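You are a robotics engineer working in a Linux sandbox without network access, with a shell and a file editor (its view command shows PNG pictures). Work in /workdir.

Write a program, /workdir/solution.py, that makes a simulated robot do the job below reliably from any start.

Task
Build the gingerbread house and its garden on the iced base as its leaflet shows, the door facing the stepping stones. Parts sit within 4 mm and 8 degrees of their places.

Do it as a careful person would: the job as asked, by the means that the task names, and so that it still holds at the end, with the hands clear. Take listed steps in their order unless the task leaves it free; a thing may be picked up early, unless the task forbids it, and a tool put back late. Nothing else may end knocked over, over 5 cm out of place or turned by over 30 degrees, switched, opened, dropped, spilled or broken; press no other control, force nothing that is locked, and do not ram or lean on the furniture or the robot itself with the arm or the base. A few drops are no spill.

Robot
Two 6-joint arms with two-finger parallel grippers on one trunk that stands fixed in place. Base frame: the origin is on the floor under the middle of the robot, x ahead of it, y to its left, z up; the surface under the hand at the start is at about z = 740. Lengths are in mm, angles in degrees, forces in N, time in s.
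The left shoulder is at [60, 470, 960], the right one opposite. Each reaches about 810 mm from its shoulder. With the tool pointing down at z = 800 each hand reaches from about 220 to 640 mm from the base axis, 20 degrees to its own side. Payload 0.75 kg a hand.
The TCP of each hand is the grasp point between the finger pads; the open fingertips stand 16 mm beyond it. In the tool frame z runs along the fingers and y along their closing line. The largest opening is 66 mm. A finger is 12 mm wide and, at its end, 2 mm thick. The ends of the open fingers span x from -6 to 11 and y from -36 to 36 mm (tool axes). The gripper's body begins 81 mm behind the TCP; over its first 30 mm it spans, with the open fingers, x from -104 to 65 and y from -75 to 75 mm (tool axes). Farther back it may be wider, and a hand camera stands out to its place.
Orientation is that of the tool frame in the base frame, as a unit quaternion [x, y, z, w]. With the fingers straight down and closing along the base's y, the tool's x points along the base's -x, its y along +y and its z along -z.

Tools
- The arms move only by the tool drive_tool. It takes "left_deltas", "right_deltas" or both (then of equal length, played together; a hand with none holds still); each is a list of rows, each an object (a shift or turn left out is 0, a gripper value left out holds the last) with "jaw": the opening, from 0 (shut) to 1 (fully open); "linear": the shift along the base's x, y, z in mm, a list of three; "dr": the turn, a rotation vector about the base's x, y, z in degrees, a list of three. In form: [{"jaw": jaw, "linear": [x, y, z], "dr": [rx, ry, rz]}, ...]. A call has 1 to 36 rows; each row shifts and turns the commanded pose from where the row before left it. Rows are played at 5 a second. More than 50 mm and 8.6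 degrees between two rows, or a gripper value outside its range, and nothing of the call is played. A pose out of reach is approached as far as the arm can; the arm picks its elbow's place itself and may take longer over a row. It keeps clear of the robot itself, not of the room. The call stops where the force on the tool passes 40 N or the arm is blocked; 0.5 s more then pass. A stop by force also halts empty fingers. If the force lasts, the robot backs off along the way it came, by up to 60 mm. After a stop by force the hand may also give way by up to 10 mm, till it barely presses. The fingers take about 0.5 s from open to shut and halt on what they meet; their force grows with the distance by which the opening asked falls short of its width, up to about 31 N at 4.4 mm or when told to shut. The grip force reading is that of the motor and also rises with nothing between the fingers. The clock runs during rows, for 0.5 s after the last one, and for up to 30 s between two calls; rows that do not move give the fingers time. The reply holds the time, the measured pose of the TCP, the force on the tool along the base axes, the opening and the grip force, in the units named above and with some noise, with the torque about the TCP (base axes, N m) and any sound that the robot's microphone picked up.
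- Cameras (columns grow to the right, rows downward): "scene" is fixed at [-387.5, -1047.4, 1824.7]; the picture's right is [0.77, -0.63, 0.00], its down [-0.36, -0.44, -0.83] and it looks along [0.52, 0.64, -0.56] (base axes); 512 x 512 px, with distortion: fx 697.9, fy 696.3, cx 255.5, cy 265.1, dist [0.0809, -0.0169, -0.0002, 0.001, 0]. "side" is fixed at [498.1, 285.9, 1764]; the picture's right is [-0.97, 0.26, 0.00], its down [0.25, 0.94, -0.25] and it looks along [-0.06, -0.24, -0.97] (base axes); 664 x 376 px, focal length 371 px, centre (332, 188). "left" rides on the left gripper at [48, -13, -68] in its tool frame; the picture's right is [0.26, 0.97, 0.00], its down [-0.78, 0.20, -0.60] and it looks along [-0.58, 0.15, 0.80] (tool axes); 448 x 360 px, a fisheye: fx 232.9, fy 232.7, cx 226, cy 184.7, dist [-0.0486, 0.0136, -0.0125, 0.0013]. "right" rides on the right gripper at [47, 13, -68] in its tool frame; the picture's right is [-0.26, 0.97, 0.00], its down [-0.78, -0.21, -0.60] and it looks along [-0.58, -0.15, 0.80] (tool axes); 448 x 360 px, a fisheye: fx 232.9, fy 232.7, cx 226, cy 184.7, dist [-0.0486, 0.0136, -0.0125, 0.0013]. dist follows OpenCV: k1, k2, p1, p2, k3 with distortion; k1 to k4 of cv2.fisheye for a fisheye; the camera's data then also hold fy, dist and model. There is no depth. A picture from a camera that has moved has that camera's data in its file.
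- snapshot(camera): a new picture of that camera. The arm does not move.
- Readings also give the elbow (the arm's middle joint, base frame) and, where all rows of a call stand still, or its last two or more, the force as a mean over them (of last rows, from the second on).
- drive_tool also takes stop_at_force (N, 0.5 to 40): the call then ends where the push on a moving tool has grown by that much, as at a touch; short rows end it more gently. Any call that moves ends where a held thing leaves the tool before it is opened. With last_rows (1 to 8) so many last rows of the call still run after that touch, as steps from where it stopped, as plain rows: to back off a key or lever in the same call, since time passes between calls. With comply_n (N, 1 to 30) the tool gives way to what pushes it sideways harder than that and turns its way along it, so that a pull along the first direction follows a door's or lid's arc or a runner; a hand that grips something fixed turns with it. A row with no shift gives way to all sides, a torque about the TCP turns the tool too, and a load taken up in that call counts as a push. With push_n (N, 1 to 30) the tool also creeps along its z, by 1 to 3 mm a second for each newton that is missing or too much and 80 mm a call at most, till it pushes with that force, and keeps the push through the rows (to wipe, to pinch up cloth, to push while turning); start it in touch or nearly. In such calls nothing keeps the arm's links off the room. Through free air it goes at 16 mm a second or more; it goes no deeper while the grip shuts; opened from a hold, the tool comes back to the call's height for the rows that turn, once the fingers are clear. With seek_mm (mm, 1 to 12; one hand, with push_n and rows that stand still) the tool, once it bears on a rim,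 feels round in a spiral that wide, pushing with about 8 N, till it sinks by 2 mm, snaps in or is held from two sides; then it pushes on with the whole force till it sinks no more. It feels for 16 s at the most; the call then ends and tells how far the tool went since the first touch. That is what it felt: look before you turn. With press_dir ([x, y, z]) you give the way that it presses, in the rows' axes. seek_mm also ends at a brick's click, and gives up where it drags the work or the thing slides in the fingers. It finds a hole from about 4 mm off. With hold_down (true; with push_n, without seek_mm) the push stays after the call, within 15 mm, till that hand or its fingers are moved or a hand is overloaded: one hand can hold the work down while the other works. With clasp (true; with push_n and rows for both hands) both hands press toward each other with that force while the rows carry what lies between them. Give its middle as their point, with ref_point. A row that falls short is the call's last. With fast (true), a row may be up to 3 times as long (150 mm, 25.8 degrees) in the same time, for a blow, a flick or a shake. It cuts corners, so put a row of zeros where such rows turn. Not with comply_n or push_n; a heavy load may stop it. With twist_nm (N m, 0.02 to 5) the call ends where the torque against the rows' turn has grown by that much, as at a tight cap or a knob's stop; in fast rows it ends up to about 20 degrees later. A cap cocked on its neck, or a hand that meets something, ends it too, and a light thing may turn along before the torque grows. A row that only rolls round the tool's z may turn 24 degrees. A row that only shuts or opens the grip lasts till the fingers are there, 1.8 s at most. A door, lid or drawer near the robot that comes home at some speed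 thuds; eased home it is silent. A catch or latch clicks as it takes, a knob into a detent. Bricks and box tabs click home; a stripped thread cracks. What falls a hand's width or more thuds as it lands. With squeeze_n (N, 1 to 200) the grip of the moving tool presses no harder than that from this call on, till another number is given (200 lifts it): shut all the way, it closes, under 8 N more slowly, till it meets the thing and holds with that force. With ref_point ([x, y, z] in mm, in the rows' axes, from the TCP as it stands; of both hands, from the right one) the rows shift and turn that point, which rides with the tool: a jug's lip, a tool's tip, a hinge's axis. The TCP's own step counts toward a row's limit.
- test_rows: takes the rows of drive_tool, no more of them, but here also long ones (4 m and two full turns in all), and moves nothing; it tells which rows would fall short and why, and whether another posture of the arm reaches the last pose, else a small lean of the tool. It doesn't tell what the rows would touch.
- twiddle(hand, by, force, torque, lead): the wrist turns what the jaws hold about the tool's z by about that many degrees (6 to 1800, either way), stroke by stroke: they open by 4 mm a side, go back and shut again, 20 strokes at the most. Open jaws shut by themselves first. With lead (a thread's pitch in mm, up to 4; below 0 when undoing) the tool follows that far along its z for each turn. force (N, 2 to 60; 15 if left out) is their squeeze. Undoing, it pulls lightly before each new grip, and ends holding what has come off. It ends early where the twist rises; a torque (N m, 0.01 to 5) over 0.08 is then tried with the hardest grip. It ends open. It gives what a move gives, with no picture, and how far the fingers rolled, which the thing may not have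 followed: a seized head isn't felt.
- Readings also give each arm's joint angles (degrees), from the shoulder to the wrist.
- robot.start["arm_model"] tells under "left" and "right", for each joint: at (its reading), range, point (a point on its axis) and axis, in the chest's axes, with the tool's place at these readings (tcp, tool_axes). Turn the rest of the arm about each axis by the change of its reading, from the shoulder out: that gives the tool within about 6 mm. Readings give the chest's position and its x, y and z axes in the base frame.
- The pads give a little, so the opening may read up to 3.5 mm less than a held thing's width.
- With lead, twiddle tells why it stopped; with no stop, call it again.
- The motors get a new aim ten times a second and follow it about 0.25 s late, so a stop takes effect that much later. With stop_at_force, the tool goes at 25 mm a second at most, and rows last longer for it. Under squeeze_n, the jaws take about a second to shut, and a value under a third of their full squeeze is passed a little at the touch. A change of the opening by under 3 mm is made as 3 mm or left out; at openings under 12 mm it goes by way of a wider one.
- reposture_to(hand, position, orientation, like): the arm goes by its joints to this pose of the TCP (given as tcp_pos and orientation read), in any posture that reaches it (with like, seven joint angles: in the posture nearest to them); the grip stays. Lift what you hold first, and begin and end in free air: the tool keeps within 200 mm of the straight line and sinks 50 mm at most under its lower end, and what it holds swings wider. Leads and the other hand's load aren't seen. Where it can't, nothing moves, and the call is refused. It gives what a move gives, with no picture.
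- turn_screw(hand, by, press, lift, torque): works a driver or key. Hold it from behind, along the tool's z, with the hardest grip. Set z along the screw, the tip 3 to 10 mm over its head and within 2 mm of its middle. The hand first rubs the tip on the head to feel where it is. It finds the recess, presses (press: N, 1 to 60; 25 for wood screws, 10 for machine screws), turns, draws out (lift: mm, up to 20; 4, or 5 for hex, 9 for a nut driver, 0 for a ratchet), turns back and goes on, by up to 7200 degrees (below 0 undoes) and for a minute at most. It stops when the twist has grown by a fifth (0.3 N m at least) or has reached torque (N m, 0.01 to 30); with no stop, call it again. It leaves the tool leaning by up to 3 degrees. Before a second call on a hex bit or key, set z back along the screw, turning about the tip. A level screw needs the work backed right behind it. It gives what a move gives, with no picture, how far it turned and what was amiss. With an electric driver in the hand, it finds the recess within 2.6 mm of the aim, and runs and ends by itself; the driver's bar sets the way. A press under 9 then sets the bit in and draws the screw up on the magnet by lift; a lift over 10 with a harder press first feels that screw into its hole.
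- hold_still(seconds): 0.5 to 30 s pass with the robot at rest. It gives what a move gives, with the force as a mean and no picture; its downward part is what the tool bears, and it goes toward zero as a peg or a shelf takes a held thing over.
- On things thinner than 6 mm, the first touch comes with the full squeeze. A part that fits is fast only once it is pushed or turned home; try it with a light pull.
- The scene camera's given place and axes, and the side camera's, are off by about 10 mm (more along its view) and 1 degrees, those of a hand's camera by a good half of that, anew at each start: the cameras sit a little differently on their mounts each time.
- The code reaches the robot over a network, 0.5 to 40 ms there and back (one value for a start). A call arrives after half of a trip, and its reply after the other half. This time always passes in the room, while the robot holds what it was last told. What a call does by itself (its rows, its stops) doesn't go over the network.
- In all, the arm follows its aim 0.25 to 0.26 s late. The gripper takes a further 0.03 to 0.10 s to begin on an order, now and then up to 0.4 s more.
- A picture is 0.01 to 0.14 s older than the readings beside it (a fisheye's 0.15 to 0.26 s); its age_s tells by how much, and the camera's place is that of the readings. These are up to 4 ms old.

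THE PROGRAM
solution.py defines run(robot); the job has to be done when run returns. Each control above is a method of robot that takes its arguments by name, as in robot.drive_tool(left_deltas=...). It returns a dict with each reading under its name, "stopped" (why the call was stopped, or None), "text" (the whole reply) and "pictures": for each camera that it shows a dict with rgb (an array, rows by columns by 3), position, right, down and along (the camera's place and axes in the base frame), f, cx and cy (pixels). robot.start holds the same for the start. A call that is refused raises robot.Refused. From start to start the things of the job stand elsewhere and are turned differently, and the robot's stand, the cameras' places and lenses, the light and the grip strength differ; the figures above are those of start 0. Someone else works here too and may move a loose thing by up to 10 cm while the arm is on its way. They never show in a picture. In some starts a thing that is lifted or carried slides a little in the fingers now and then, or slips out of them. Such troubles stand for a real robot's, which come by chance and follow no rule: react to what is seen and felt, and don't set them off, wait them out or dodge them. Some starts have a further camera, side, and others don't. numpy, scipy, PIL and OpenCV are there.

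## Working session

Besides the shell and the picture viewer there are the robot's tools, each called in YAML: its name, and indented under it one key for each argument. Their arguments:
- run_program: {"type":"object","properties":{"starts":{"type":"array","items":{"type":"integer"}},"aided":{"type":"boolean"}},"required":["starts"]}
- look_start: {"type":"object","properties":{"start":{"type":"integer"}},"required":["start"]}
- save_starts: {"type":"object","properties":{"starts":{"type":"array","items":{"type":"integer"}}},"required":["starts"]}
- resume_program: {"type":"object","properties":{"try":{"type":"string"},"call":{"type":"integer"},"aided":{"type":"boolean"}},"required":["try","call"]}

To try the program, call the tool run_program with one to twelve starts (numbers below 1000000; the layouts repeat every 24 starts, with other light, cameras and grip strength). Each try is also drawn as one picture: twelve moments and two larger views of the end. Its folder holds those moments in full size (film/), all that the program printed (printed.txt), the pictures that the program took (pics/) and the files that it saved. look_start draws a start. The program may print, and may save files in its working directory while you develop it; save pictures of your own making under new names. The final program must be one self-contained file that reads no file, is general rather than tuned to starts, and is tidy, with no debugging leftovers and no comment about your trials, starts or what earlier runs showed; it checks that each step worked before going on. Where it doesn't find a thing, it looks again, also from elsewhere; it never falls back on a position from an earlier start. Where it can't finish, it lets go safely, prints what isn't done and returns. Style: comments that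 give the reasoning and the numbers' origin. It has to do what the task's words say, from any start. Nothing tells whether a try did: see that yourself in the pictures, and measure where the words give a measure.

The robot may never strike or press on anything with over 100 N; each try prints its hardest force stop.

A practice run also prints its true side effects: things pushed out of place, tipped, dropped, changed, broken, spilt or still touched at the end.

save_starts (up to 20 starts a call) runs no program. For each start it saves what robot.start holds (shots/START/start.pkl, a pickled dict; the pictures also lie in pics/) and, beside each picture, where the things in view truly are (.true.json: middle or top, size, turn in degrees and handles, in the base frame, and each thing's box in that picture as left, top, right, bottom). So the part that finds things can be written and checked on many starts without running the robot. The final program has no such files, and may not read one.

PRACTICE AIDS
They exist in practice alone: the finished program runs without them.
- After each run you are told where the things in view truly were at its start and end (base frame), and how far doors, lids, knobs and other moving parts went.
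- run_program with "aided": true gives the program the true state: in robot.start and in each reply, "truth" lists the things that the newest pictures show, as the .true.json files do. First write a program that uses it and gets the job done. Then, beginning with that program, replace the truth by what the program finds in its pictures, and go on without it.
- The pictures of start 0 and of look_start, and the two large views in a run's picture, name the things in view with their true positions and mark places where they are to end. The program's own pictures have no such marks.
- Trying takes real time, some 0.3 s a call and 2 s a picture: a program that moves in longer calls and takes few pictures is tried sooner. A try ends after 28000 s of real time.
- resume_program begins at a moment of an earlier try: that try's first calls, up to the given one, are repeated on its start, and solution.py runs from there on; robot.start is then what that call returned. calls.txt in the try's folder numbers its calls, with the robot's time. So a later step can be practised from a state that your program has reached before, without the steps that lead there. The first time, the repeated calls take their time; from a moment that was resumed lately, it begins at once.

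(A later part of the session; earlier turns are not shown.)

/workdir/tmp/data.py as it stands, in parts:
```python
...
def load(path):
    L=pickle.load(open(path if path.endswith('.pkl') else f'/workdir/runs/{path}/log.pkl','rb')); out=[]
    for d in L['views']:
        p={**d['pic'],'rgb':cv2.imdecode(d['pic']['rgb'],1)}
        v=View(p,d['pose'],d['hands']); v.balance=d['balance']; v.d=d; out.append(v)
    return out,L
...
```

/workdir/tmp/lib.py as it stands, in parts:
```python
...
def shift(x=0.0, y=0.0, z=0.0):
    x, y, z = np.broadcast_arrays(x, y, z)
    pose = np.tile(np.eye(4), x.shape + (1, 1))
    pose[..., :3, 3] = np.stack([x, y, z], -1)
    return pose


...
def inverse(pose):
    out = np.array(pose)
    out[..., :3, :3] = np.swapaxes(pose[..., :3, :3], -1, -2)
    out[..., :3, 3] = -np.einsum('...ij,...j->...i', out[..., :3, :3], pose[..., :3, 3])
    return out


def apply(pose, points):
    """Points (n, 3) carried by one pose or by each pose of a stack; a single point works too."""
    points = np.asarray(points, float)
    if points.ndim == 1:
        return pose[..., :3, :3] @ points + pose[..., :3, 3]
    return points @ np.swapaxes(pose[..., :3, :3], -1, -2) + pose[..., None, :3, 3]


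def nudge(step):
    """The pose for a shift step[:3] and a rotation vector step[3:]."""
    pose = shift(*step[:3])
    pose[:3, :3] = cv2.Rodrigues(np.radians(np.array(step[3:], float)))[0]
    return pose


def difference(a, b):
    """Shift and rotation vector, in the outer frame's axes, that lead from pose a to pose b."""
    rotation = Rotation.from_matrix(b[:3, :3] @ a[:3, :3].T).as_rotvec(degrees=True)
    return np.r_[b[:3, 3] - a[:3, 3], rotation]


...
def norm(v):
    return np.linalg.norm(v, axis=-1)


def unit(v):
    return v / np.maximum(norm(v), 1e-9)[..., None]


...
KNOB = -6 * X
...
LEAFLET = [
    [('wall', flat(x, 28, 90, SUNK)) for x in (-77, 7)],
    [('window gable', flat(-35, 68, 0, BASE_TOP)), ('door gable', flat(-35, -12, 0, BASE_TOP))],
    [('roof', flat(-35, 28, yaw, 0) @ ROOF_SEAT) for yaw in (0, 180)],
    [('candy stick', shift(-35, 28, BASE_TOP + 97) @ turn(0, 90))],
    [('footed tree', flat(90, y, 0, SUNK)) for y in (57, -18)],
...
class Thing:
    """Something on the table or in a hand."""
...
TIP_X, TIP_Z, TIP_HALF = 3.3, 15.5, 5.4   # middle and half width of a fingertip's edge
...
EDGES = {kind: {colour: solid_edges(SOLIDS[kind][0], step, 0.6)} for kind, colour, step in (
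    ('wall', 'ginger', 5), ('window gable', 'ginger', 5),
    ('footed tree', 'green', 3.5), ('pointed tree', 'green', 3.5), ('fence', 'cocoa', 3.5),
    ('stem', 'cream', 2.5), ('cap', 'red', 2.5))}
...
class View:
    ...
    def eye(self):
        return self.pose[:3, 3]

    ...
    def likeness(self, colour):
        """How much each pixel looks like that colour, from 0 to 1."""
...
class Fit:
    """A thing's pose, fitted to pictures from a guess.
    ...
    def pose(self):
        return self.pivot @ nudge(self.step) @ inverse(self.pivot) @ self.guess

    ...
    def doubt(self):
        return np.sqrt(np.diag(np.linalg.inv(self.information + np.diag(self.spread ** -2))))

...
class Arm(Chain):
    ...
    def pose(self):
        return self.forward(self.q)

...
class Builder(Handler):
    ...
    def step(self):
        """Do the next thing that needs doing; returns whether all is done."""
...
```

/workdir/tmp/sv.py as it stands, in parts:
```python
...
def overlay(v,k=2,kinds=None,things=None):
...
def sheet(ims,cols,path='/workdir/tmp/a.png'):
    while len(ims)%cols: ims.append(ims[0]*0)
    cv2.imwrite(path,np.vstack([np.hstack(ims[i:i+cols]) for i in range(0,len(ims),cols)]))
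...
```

```bash
cd /workdir/tmp && sed -n 110,135p ../runs/024_start17/note.txt | cut -c1-200;  sed -n 150,158p ../runs/024_start17/note.txt | cut -c1-200; cat ../runs/024_start17/printed.txt | tail -5; ls ../runs/024_start17; python3 sv.py 024_start17 133 134 135 136 137 138
```

```text
[ 725  734 123]   gauge v1 try0 m0.50 n144 [ 0.2 -0.6 -1.3 -2.2  0.5 -1. ] 
[ 734  742 125]   gauge v2 try0 m0.42 n176 [-0.  -0.1  0.1 -0.  -0.  -0. ] 
[ 734  742 125] lower roof right tilt 24 slack 33
[ 735  744 125]     aim [-9.  -0.  10.7] err [ 1.7 -0.1 -1.7 -0.2 -0.3  0.1]
[ 737  746 125]     aim [-3.2 -0.   3.8] err [ 1.2 -0.1  0.  -0.  -0.2  0. ]
[ 740  748 125]     aim [ 1.3 -0.  -1.5] err [ 1.  -0.   1.5  0.2 -0.2 -0.2]
[ 743  749 127]   gauge v2 try0 m0.45 n177 [ 0.5  0.2 -0.9 -1.  -1.8 -0.4] AT [ 1.8  0.2  1.1  1.8 -1.3  0.6]
[ 750  756 129] verify SEATED roof [365.  31. 834.]m0.78 n262 [-0.2 -2.4 -0.2 -0.7  0.2 -0.2]
[ 754  761 130] inspect roof [ 659. -207.  757.]m0.96 n227 [-0.4 -0.4 -0.3 -0.2 -0.3 -0.1]
[ 759  767 131]   pregrasp m0.70 n120 [0.5 0.2 0.8 0.4 0.2 0.3]
[ 764  774 131]   closed 16.5/19 force 17.5 [-0.2  0.3 -0.3 -0.1 -0.   0.6]
[ 767  777 132]   gauge v1 try0 m0.50 n31 [-0.1 -0.1  4.4 -0.6  1.9 -1. ] 
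[ 767  777 132] pick True roof [ 661. -209.  774.] right tilt 53 gap 16.2 slack 13
[ 777  787 133] sight_base m0.62 n56 [0.5 0.5 0. ] | m0.58 n60 [0.  0.  0.1]
[ 777  787 133]   gauge v1 try0 m0.61 n31 [-1.2 -0.5  1.6  0.8 -0.9  1.7] 
[ 788  798 135] sight_base m0.75 n215 [-0.4 -0.6  0.2] | m0.50 n54 [-0.6  0.   0.3] | m0.84 n161 [-0.   0.1  0.4]
[ 788  798 135]   gauge v2 try0 m0.55 n254 [ 7.  -1.1 -3.  -1.8  1.3  1.6] 
[ 788  798 135] lower roof right tilt 18 slack 11
[ 790  800 135]     aim [-9.  -0.  10.7] err [-0.4  1.5 -0.6  0.   0.3  0.1]
[ 792  802 135]     aim [-3.2 -0.   3.8] err [ 1.3  0.6 -2.6  0.2  0.2 -0.1]
[ 798  807 135]     aim [ 1.3 -0.  -1.5] err [ 0.  -0.5  1.  -0.1 -0.1  0. ]
[ 801  809 137]   gauge v2 try0 m0.52 n253 [ 0.   0.3  0.6 -0.5 -0.1 -0.2] AT [ 2.2 -0.3 -0.6  0.  -0.2  0.5]
[ 817  827 142] verify TROUBLE the roof is not at its place [('verify', 2221)]
[ 846  870 152] follow base [337.  34. 750.]m0.93 n684 [ 0.1  0.1 -0.5  0.  -0.  -0.1]
[ 846  870 152] follow rack [514. 313. 748.]m0.91 n1088 [ 0.4 -1.1 -0.4  0.   0.  -0.2]
[ 846  870 152] follow block [ 420. -248.  750.]m0.72 n1158 [ 0.9  0.2 -0.3 -0.   0.  -0. ]
[ 913  953 168]   gauge v1 try0 m0.64 n133 [-0.1 -0.1  0.3 -1.   0.3 -0.3] 
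[ 920  960 170]   gauge v2 try0 m0.55 n163 [-0.3 -0.1  0.2  0.   0.4 -0. ] 
[ 920  960 170] lower roof left tilt 13 slack 43
[ 921  962 170]     aim [-9.   0.  10.7] err [ 0.5 -0.3 -0.3 -0.   0.1 -0.1]
[ 922  964 170]     aim [-3.2  0.   3.8] err [ 2.3  2.2 -0.7  0.2 -0.3  0.2]
[ 925  967 170]     aim [ 1.3  0.  -1.5] err [ 0.8 -0.7  1.3 -0.1 -0.1 -0.1]
[ 928  969 172]   gauge v2 try0 m0.57 n169 [ 0.   0.5 -0.1  0.5 -0.6  0.1] AT [ 2.2 -0.3 -0.  -0.5 -0.6 -0.3]
[ 933  975 174] verify SEATED roof [370. 104. 834.]m0.92 n250 [ 1.1  2.9 -0.4  0.5 -0.1  0.1]
[ 936  980 175] inspect candy stick [ 448. -248.  763.]m0.85 n126 [ 0.   0.3  1.   0.2  0.  -0.1]
Looking again: the roof is not at its place.
Looking again: no roof can be found.
calls.txt
film
film.png
log.pkl
note.txt
pics
printed.txt
solution.py
```

View /workdir/tmp/a.png

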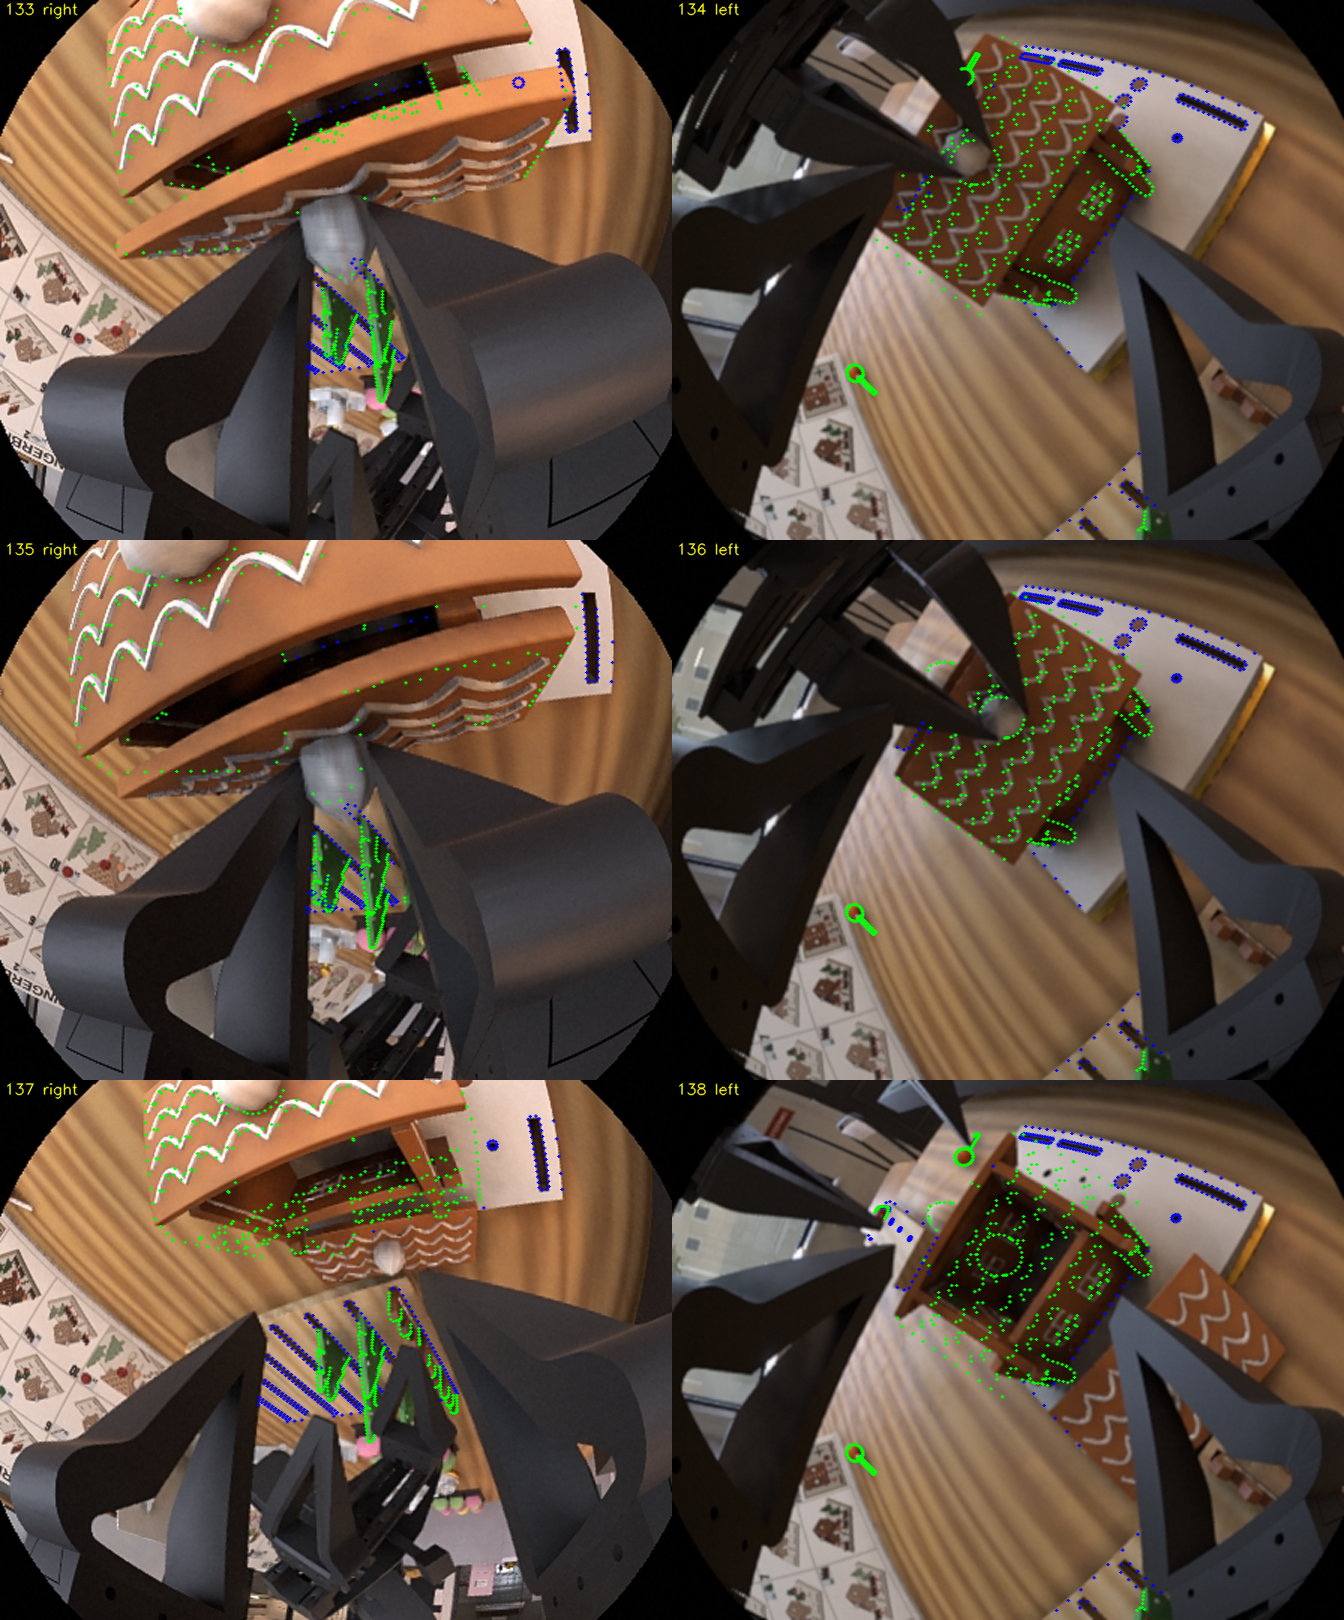

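```bash
cd /workdir/tmp && cat > r1.py <<'E'
from sv import *
def held(v):
    T=[Thing(a,p) for a,p,_,_ in v.d['things']]; t=[t for t,x in zip(T,v.d['things']) if x[3]][0]; return t,[o for o in T if o is not t],T[0]
def corrected(v):
    t,O,base=held(v); f=Fit('base',base.pose,[v],[.7,.7,.7,.15,.15,.15],O[1:]+[t]); v.pose=base.pose@inverse(f.pose)@v.pose; return v
if __name__=='__main__':
  V,L=load('024_start17')
  ims=[]
  for i in (133,135):
    vs=[corrected(V[i]),corrected(V[i+1])]; t,O,_=held(vs[0]); piv=vs[0].pose@inverse(vs[0].d['mount'])@shift(TIP_X,0,8)
    for w in (vs[:1],vs[1:],vs):
        f=Fit('roof',t.pose,w,[4,1,4,4,4,4],O,piv); print(i,len(w),'m%.2f n%d'%(f.match,f.count),f.step.round(1),f.doubt.round(1))
    for v in vs: ims.append(overlay(v,2,['roof'],[f.thing]+O)[:460])
  sheet(ims,2)
E
python3 r1.py
```

```text
133 1 m0.57 n30 [-0.6  0.3  1.6 -0.1 -0.  -0.1] [0.5 0.3 0.5 0.4 0.4 0.4]
133 1 m0.64 n210 [ 8.6 -0.6 -1.4  0.3  3.  -2.4] [0.3 0.2 0.1 0.3 0.7 0.4]
133 2 m0.52 n259 [ 6.3 -0.9 -2.9 -1.6  1.1  1.2] [0.2 0.1 0.1 0.1 0.3 0.2]
135 1 m0.57 n32 [-4.3  0.6  0.2  2.  -1.9 -1.4] [0.3 0.4 0.4 0.4 0.4 0.5]
135 1 m0.62 n206 [ 2.6  1.1  1.7  0.8 -1.7 -3.1] [0.4 0.2 0.2 0.4 0.9 0.5]
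135 2 m0.52 n255 [-0.2  0.4  0.7 -0.5 -0.1 -0.2] [0.2 0.1 0.1 0.1 0.3 0.2]
```

View /workdir/tmp/a.png

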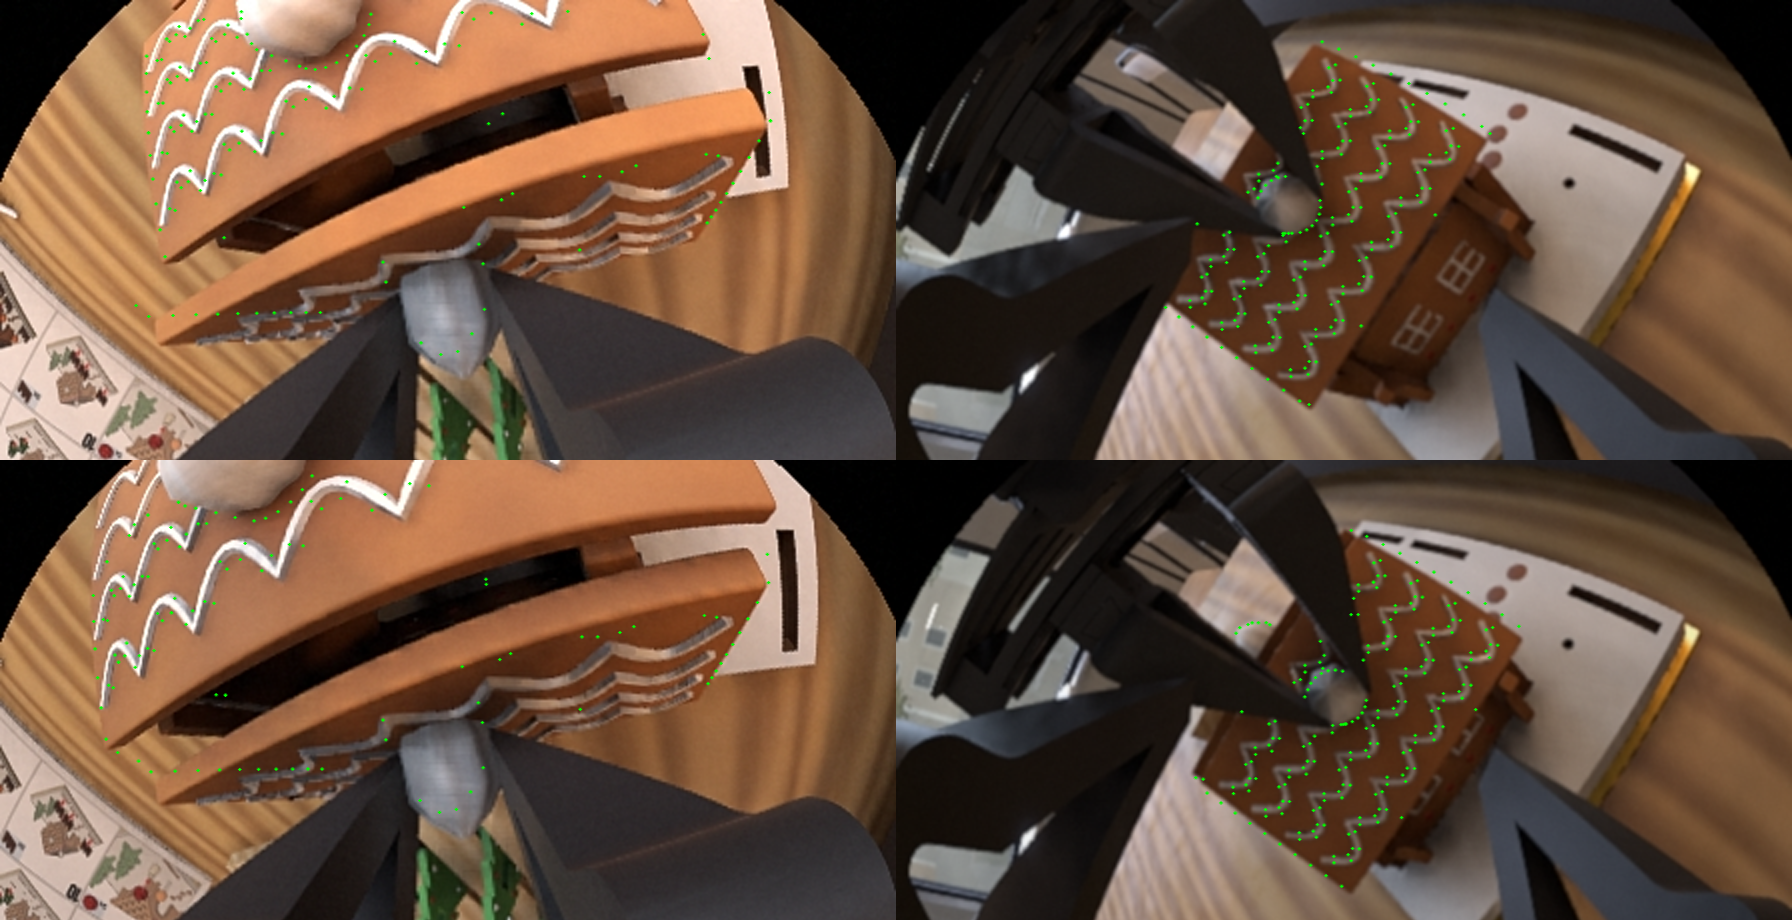

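```bash
cd /workdir/tmp && cat > r2.py <<'E'
from r1 import *
V,L=load('024_start17'); ims=[]
for i in (133,):
    vs=[corrected(V[i]),corrected(V[i+1])]; t,O,_=held(vs[0]); piv=vs[0].pose@inverse(vs[0].d['mount'])@shift(TIP_X,0,8)
    rng=np.random.default_rng(1); F=[]
    for k in range(25):
        g=piv@nudge(rng.normal(size=6)*[3,1,3,4,6,4])@inverse(piv)@t.pose
        f=Fit('roof',g,vs,[3,1,3,3,3,3],O,piv); f=Fit('roof',f.pose,vs,[1,1,1,2,2,2],O,piv); F.append(f)
    F.sort(key=lambda f:-f.match)
    for f in F[:6]: print('m%.2f n%d'%(f.match,f.count),difference(np.eye(4),inverse(piv)@f.pose@inverse(t.pose)@piv).round(1))
    for v in vs: ims.append(overlay(v,2,['roof'],[F[0].thing]+O)[:460])
    for v in vs: ims.append(cv2.resize(np.uint8(255*np.dstack([v.likeness('sugar'),0*v.likeness('sugar'),v.likeness('ginger')])),None,fx=2,fy=2)[:460])
sheet(ims,2)
E
python3 r2.py
```

```text
m0.60 n245 [ 7.  -0.3 -1.6  0.7  6.4 -3. ]
m0.60 n245 [ 7.  -0.3 -1.6  0.7  6.4 -2.9]
m0.59 n245 [ 7.1 -0.3 -1.6  0.7  6.4 -2.9]
m0.58 n245 [ 7.  -0.3 -1.6  0.7  6.3 -2.9]
m0.57 n241 [ 6.6  0.3 -2.1  1.7  5.3 -5.1]
m0.56 n241 [ 6.6  0.3 -2.1  1.7  5.2 -5.1]
```

View /workdir/tmp/a.png

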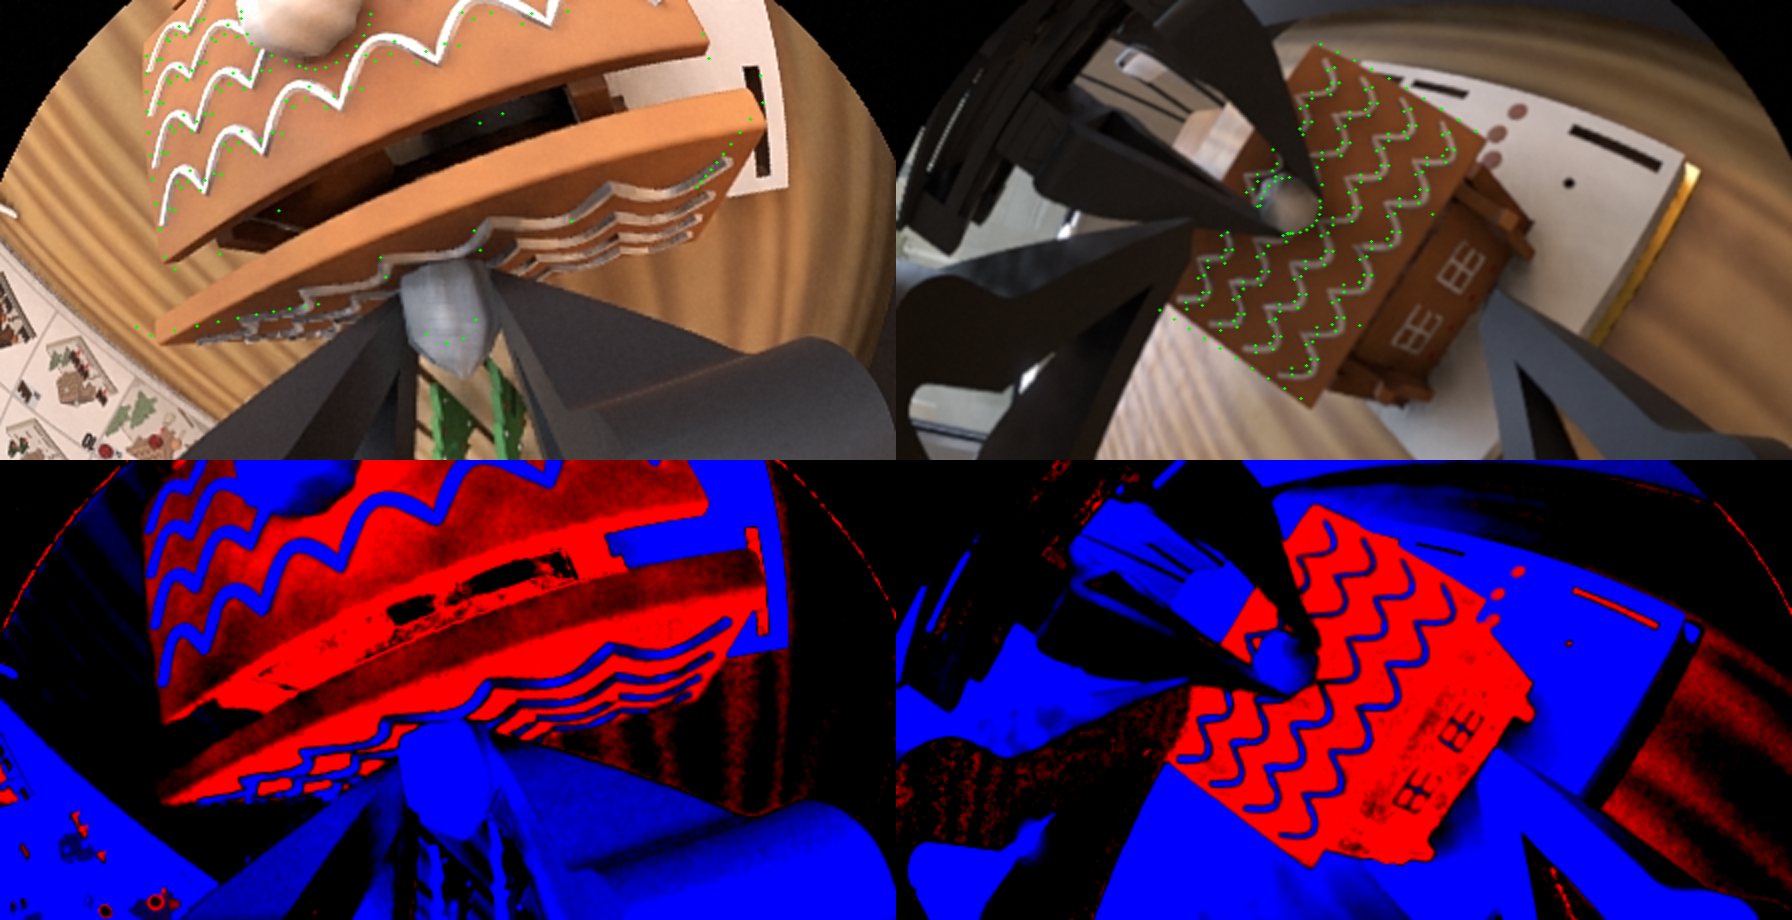

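```bash
cd /workdir/tmp && cat > r3.py <<'E'
from r1 import *
import lib as S
E0={c:e.copy() for c,e in EDGES['roof'].items()}
for run,groups in (('024_start17',[(121,),(123,124),(133,134),(168,169)]),('024_start5',[(115,),(117,118),(131,132)])):
  V,L=load(run)
  for g in groups:
    vs=[corrected(V[i]) if len(g)>1 else V[i] for i in g]; t,O,_=held(vs[0]); arm=[v for v in vs if norm(v.eye-t.centre)<125][0]; piv=arm.pose@inverse(arm.d['mount'])@shift(TIP_X,0,8)
    y=t.pose[:3,:3].T@piv[:3,1]; print(run,g,'closing line in roof',y.round(2),end=' ')
    for s in (1,.97,.94,.91,.88):
        S.EDGES['roof']={c:np.c_[e[:,:3]-(1-s)*np.outer((e[:,:3]-KNOB)@y,y),e[:,3:]] for c,e in E0.items()}
        f=Fit('roof',t.pose,vs,[3,1,3,3,3,3],O,piv); f2=Fit('roof',f.pose,vs,[1,1,1,2,2,2],O,piv); print('%.2f:%.2f'%(s,f2.match),end=' ')
    print()
E
python3 r3.py
```

```text
024_start17 (121,) closing line in roof [-0.5   0.87 -0.  ] 1.00:0.63 0.97:0.71 0.94:0.67 0.91:0.60 0.88:0.51 
024_start17 (123, 124) closing line in roof [-0.47  0.88 -0.03] 1.00:0.41 0.97:0.49 0.94:0.54 0.91:0.47 0.88:0.40 
024_start17 (133, 134) closing line in roof [ 0.25  0.97 -0.01] 1.00:0.52 0.97:0.70 0.94:0.87 0.91:0.75 0.88:0.60 
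024_start17 (168, 169) closing line in roof [ 0.03  1.   -0.01] 1.00:0.55 0.97:0.56 0.94:0.61 0.91:0.59 0.88:0.53 
024_start5 (115,) closing line in roof [-0.5   0.87 -0.  ] 1.00:0.69 0.97:0.75 0.94:0.74 0.91:0.62 0.88:0.57 
024_start5 (117, 118) closing line in roof [-0.48  0.88 -0.02] 1.00:0.54 0.97:0.69 0.94:0.77 0.91:0.63 0.88:0.45 
024_start5 (131, 132) closing line in roof [ 0.51  0.86 -0.  ] 1.00:0.53 0.97:0.62 0.94:0.68 0.91:0.61 0.88:0.45 
```

```bash
cd /workdir/tmp && cat > r4.py <<'E'
from r1 import *
import lib as S
E0={c:e.copy() for c,e in EDGES['roof'].items()}
def cor(v):
    T=[Thing(a,p) for a,p,_,_ in v.d['things']]; base=T[0]; f=Fit('base',base.pose,[v],[.7,.7,.7,.15,.15,.15],T[1:]); v.pose=base.pose@inverse(f.pose)@v.pose; return v
for run,g,k,y in (('024_start17',(127,128),0,[-.47,.88,0]),('024_start17',(143,144,146,147,148),0,[-.47,.88,0]),('024_start17',(172,173),1,[0,1,0]),('024_start5',(121,122),0,[-.48,.88,0]),('024_start5',(135,136),1,[.51,.86,0]),('024_start5',range(143,152),1,[.51,.86,0]),('024_start5',range(143,152),0,[-.48,.88,0])):
    V,L=load(run); y=unit(np.array(y)); T=[Thing(a,p) for a,p,_,_ in V[g[-1]].d['things']]; base=T[0]
    seat=base.pose@LEAFLET[2][k][1]; t=min(T,key=lambda t:norm(t.pose[:3,3]-seat[:3,3])); O=[o for o in T if o is not t]; vs=[cor(V[i]) for i in g]; print(run,g,end=' '); F=[]
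    for s in (1,.97,.94,.91):
        S.EDGES['roof']={c:np.c_[e[:,:3]-(1-s)*np.outer((e[:,:3]-KNOB)@y,y),e[:,3:]] for c,e in E0.items()}
        f=Fit('roof',seat,vs,[3,3,3,2,2,2],O); f2=Fit('roof',f.pose,vs,[1,1,1,2,2,2],O); print('%.2f:%.2f'%(s,f2.match),end=' '); F.append(f2)
    f=max(F,key=lambda f:f.match); print(f.count,difference(np.eye(4),inverse(seat)@f.pose).round(1))
V,L=load('024_start17'); T=[Thing(a,p) for a,p,_,_ in V[-1].d['things']]; t=[t for t in T if t.kind=='candy stick'][0]; vs=[cor(V[i]) for i in (182,183)]
f=Fit('candy stick',t.pose,vs,[3,3,3,2,2,2],[o for o in T if o is not t]); print(f.match,apply(inverse(T[0].pose),f.pose[:3,3]))
sheet([overlay(v,2,None,[f.thing]+[o for o in T if o is not t]) for v in vs],2)
E
python3 r4.py
```

```text
024_start17 (127, 128) 1.00:0.78 0.97:0.71 0.94:0.65 0.91:0.59 261 [ 2.2 -0.   1.3  0.  -0.8 -0.3]
024_start17 (143, 144, 146, 147, 148) 1.00:0.84 0.97:0.80 0.94:0.63 0.91:0.50 288 [ 1.2 -0.1  1.8  0.2  0.  -0.4]
024_start17 (172, 173) 1.00:0.92 0.97:0.82 0.94:0.76 0.91:0.70 251 [ 2.7 -0.9  1.6 -0.1 -0.6  0.1]
024_start5 (121, 122) 1.00:0.87 0.97:0.76 0.94:0.56 0.91:0.41 438 [ 0.7  2.   0.8  0.1 -0.4  0. ]
024_start5 (135, 136) 1.00:0.87 0.97:0.77 0.94:0.73 0.91:0.68 264 [ 2.5  0.8  2.   0.1 -0.6 -0.1]
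024_start5 range(143, 152) 1.00:0.79 0.97:0.73 0.94:0.61 0.91:0.54 258 [ 1.7  1.1  2.3  0.2 -1.2 -0. ]
024_start5 range(143, 152) 1.00:0.92 0.97:0.87 0.94:0.67 0.91:0.58 507 [ 0.5  1.8  1.1  0.3 -0.1 -0. ]
0.7349632096535585 [-33.8   29.15 111.69]
```

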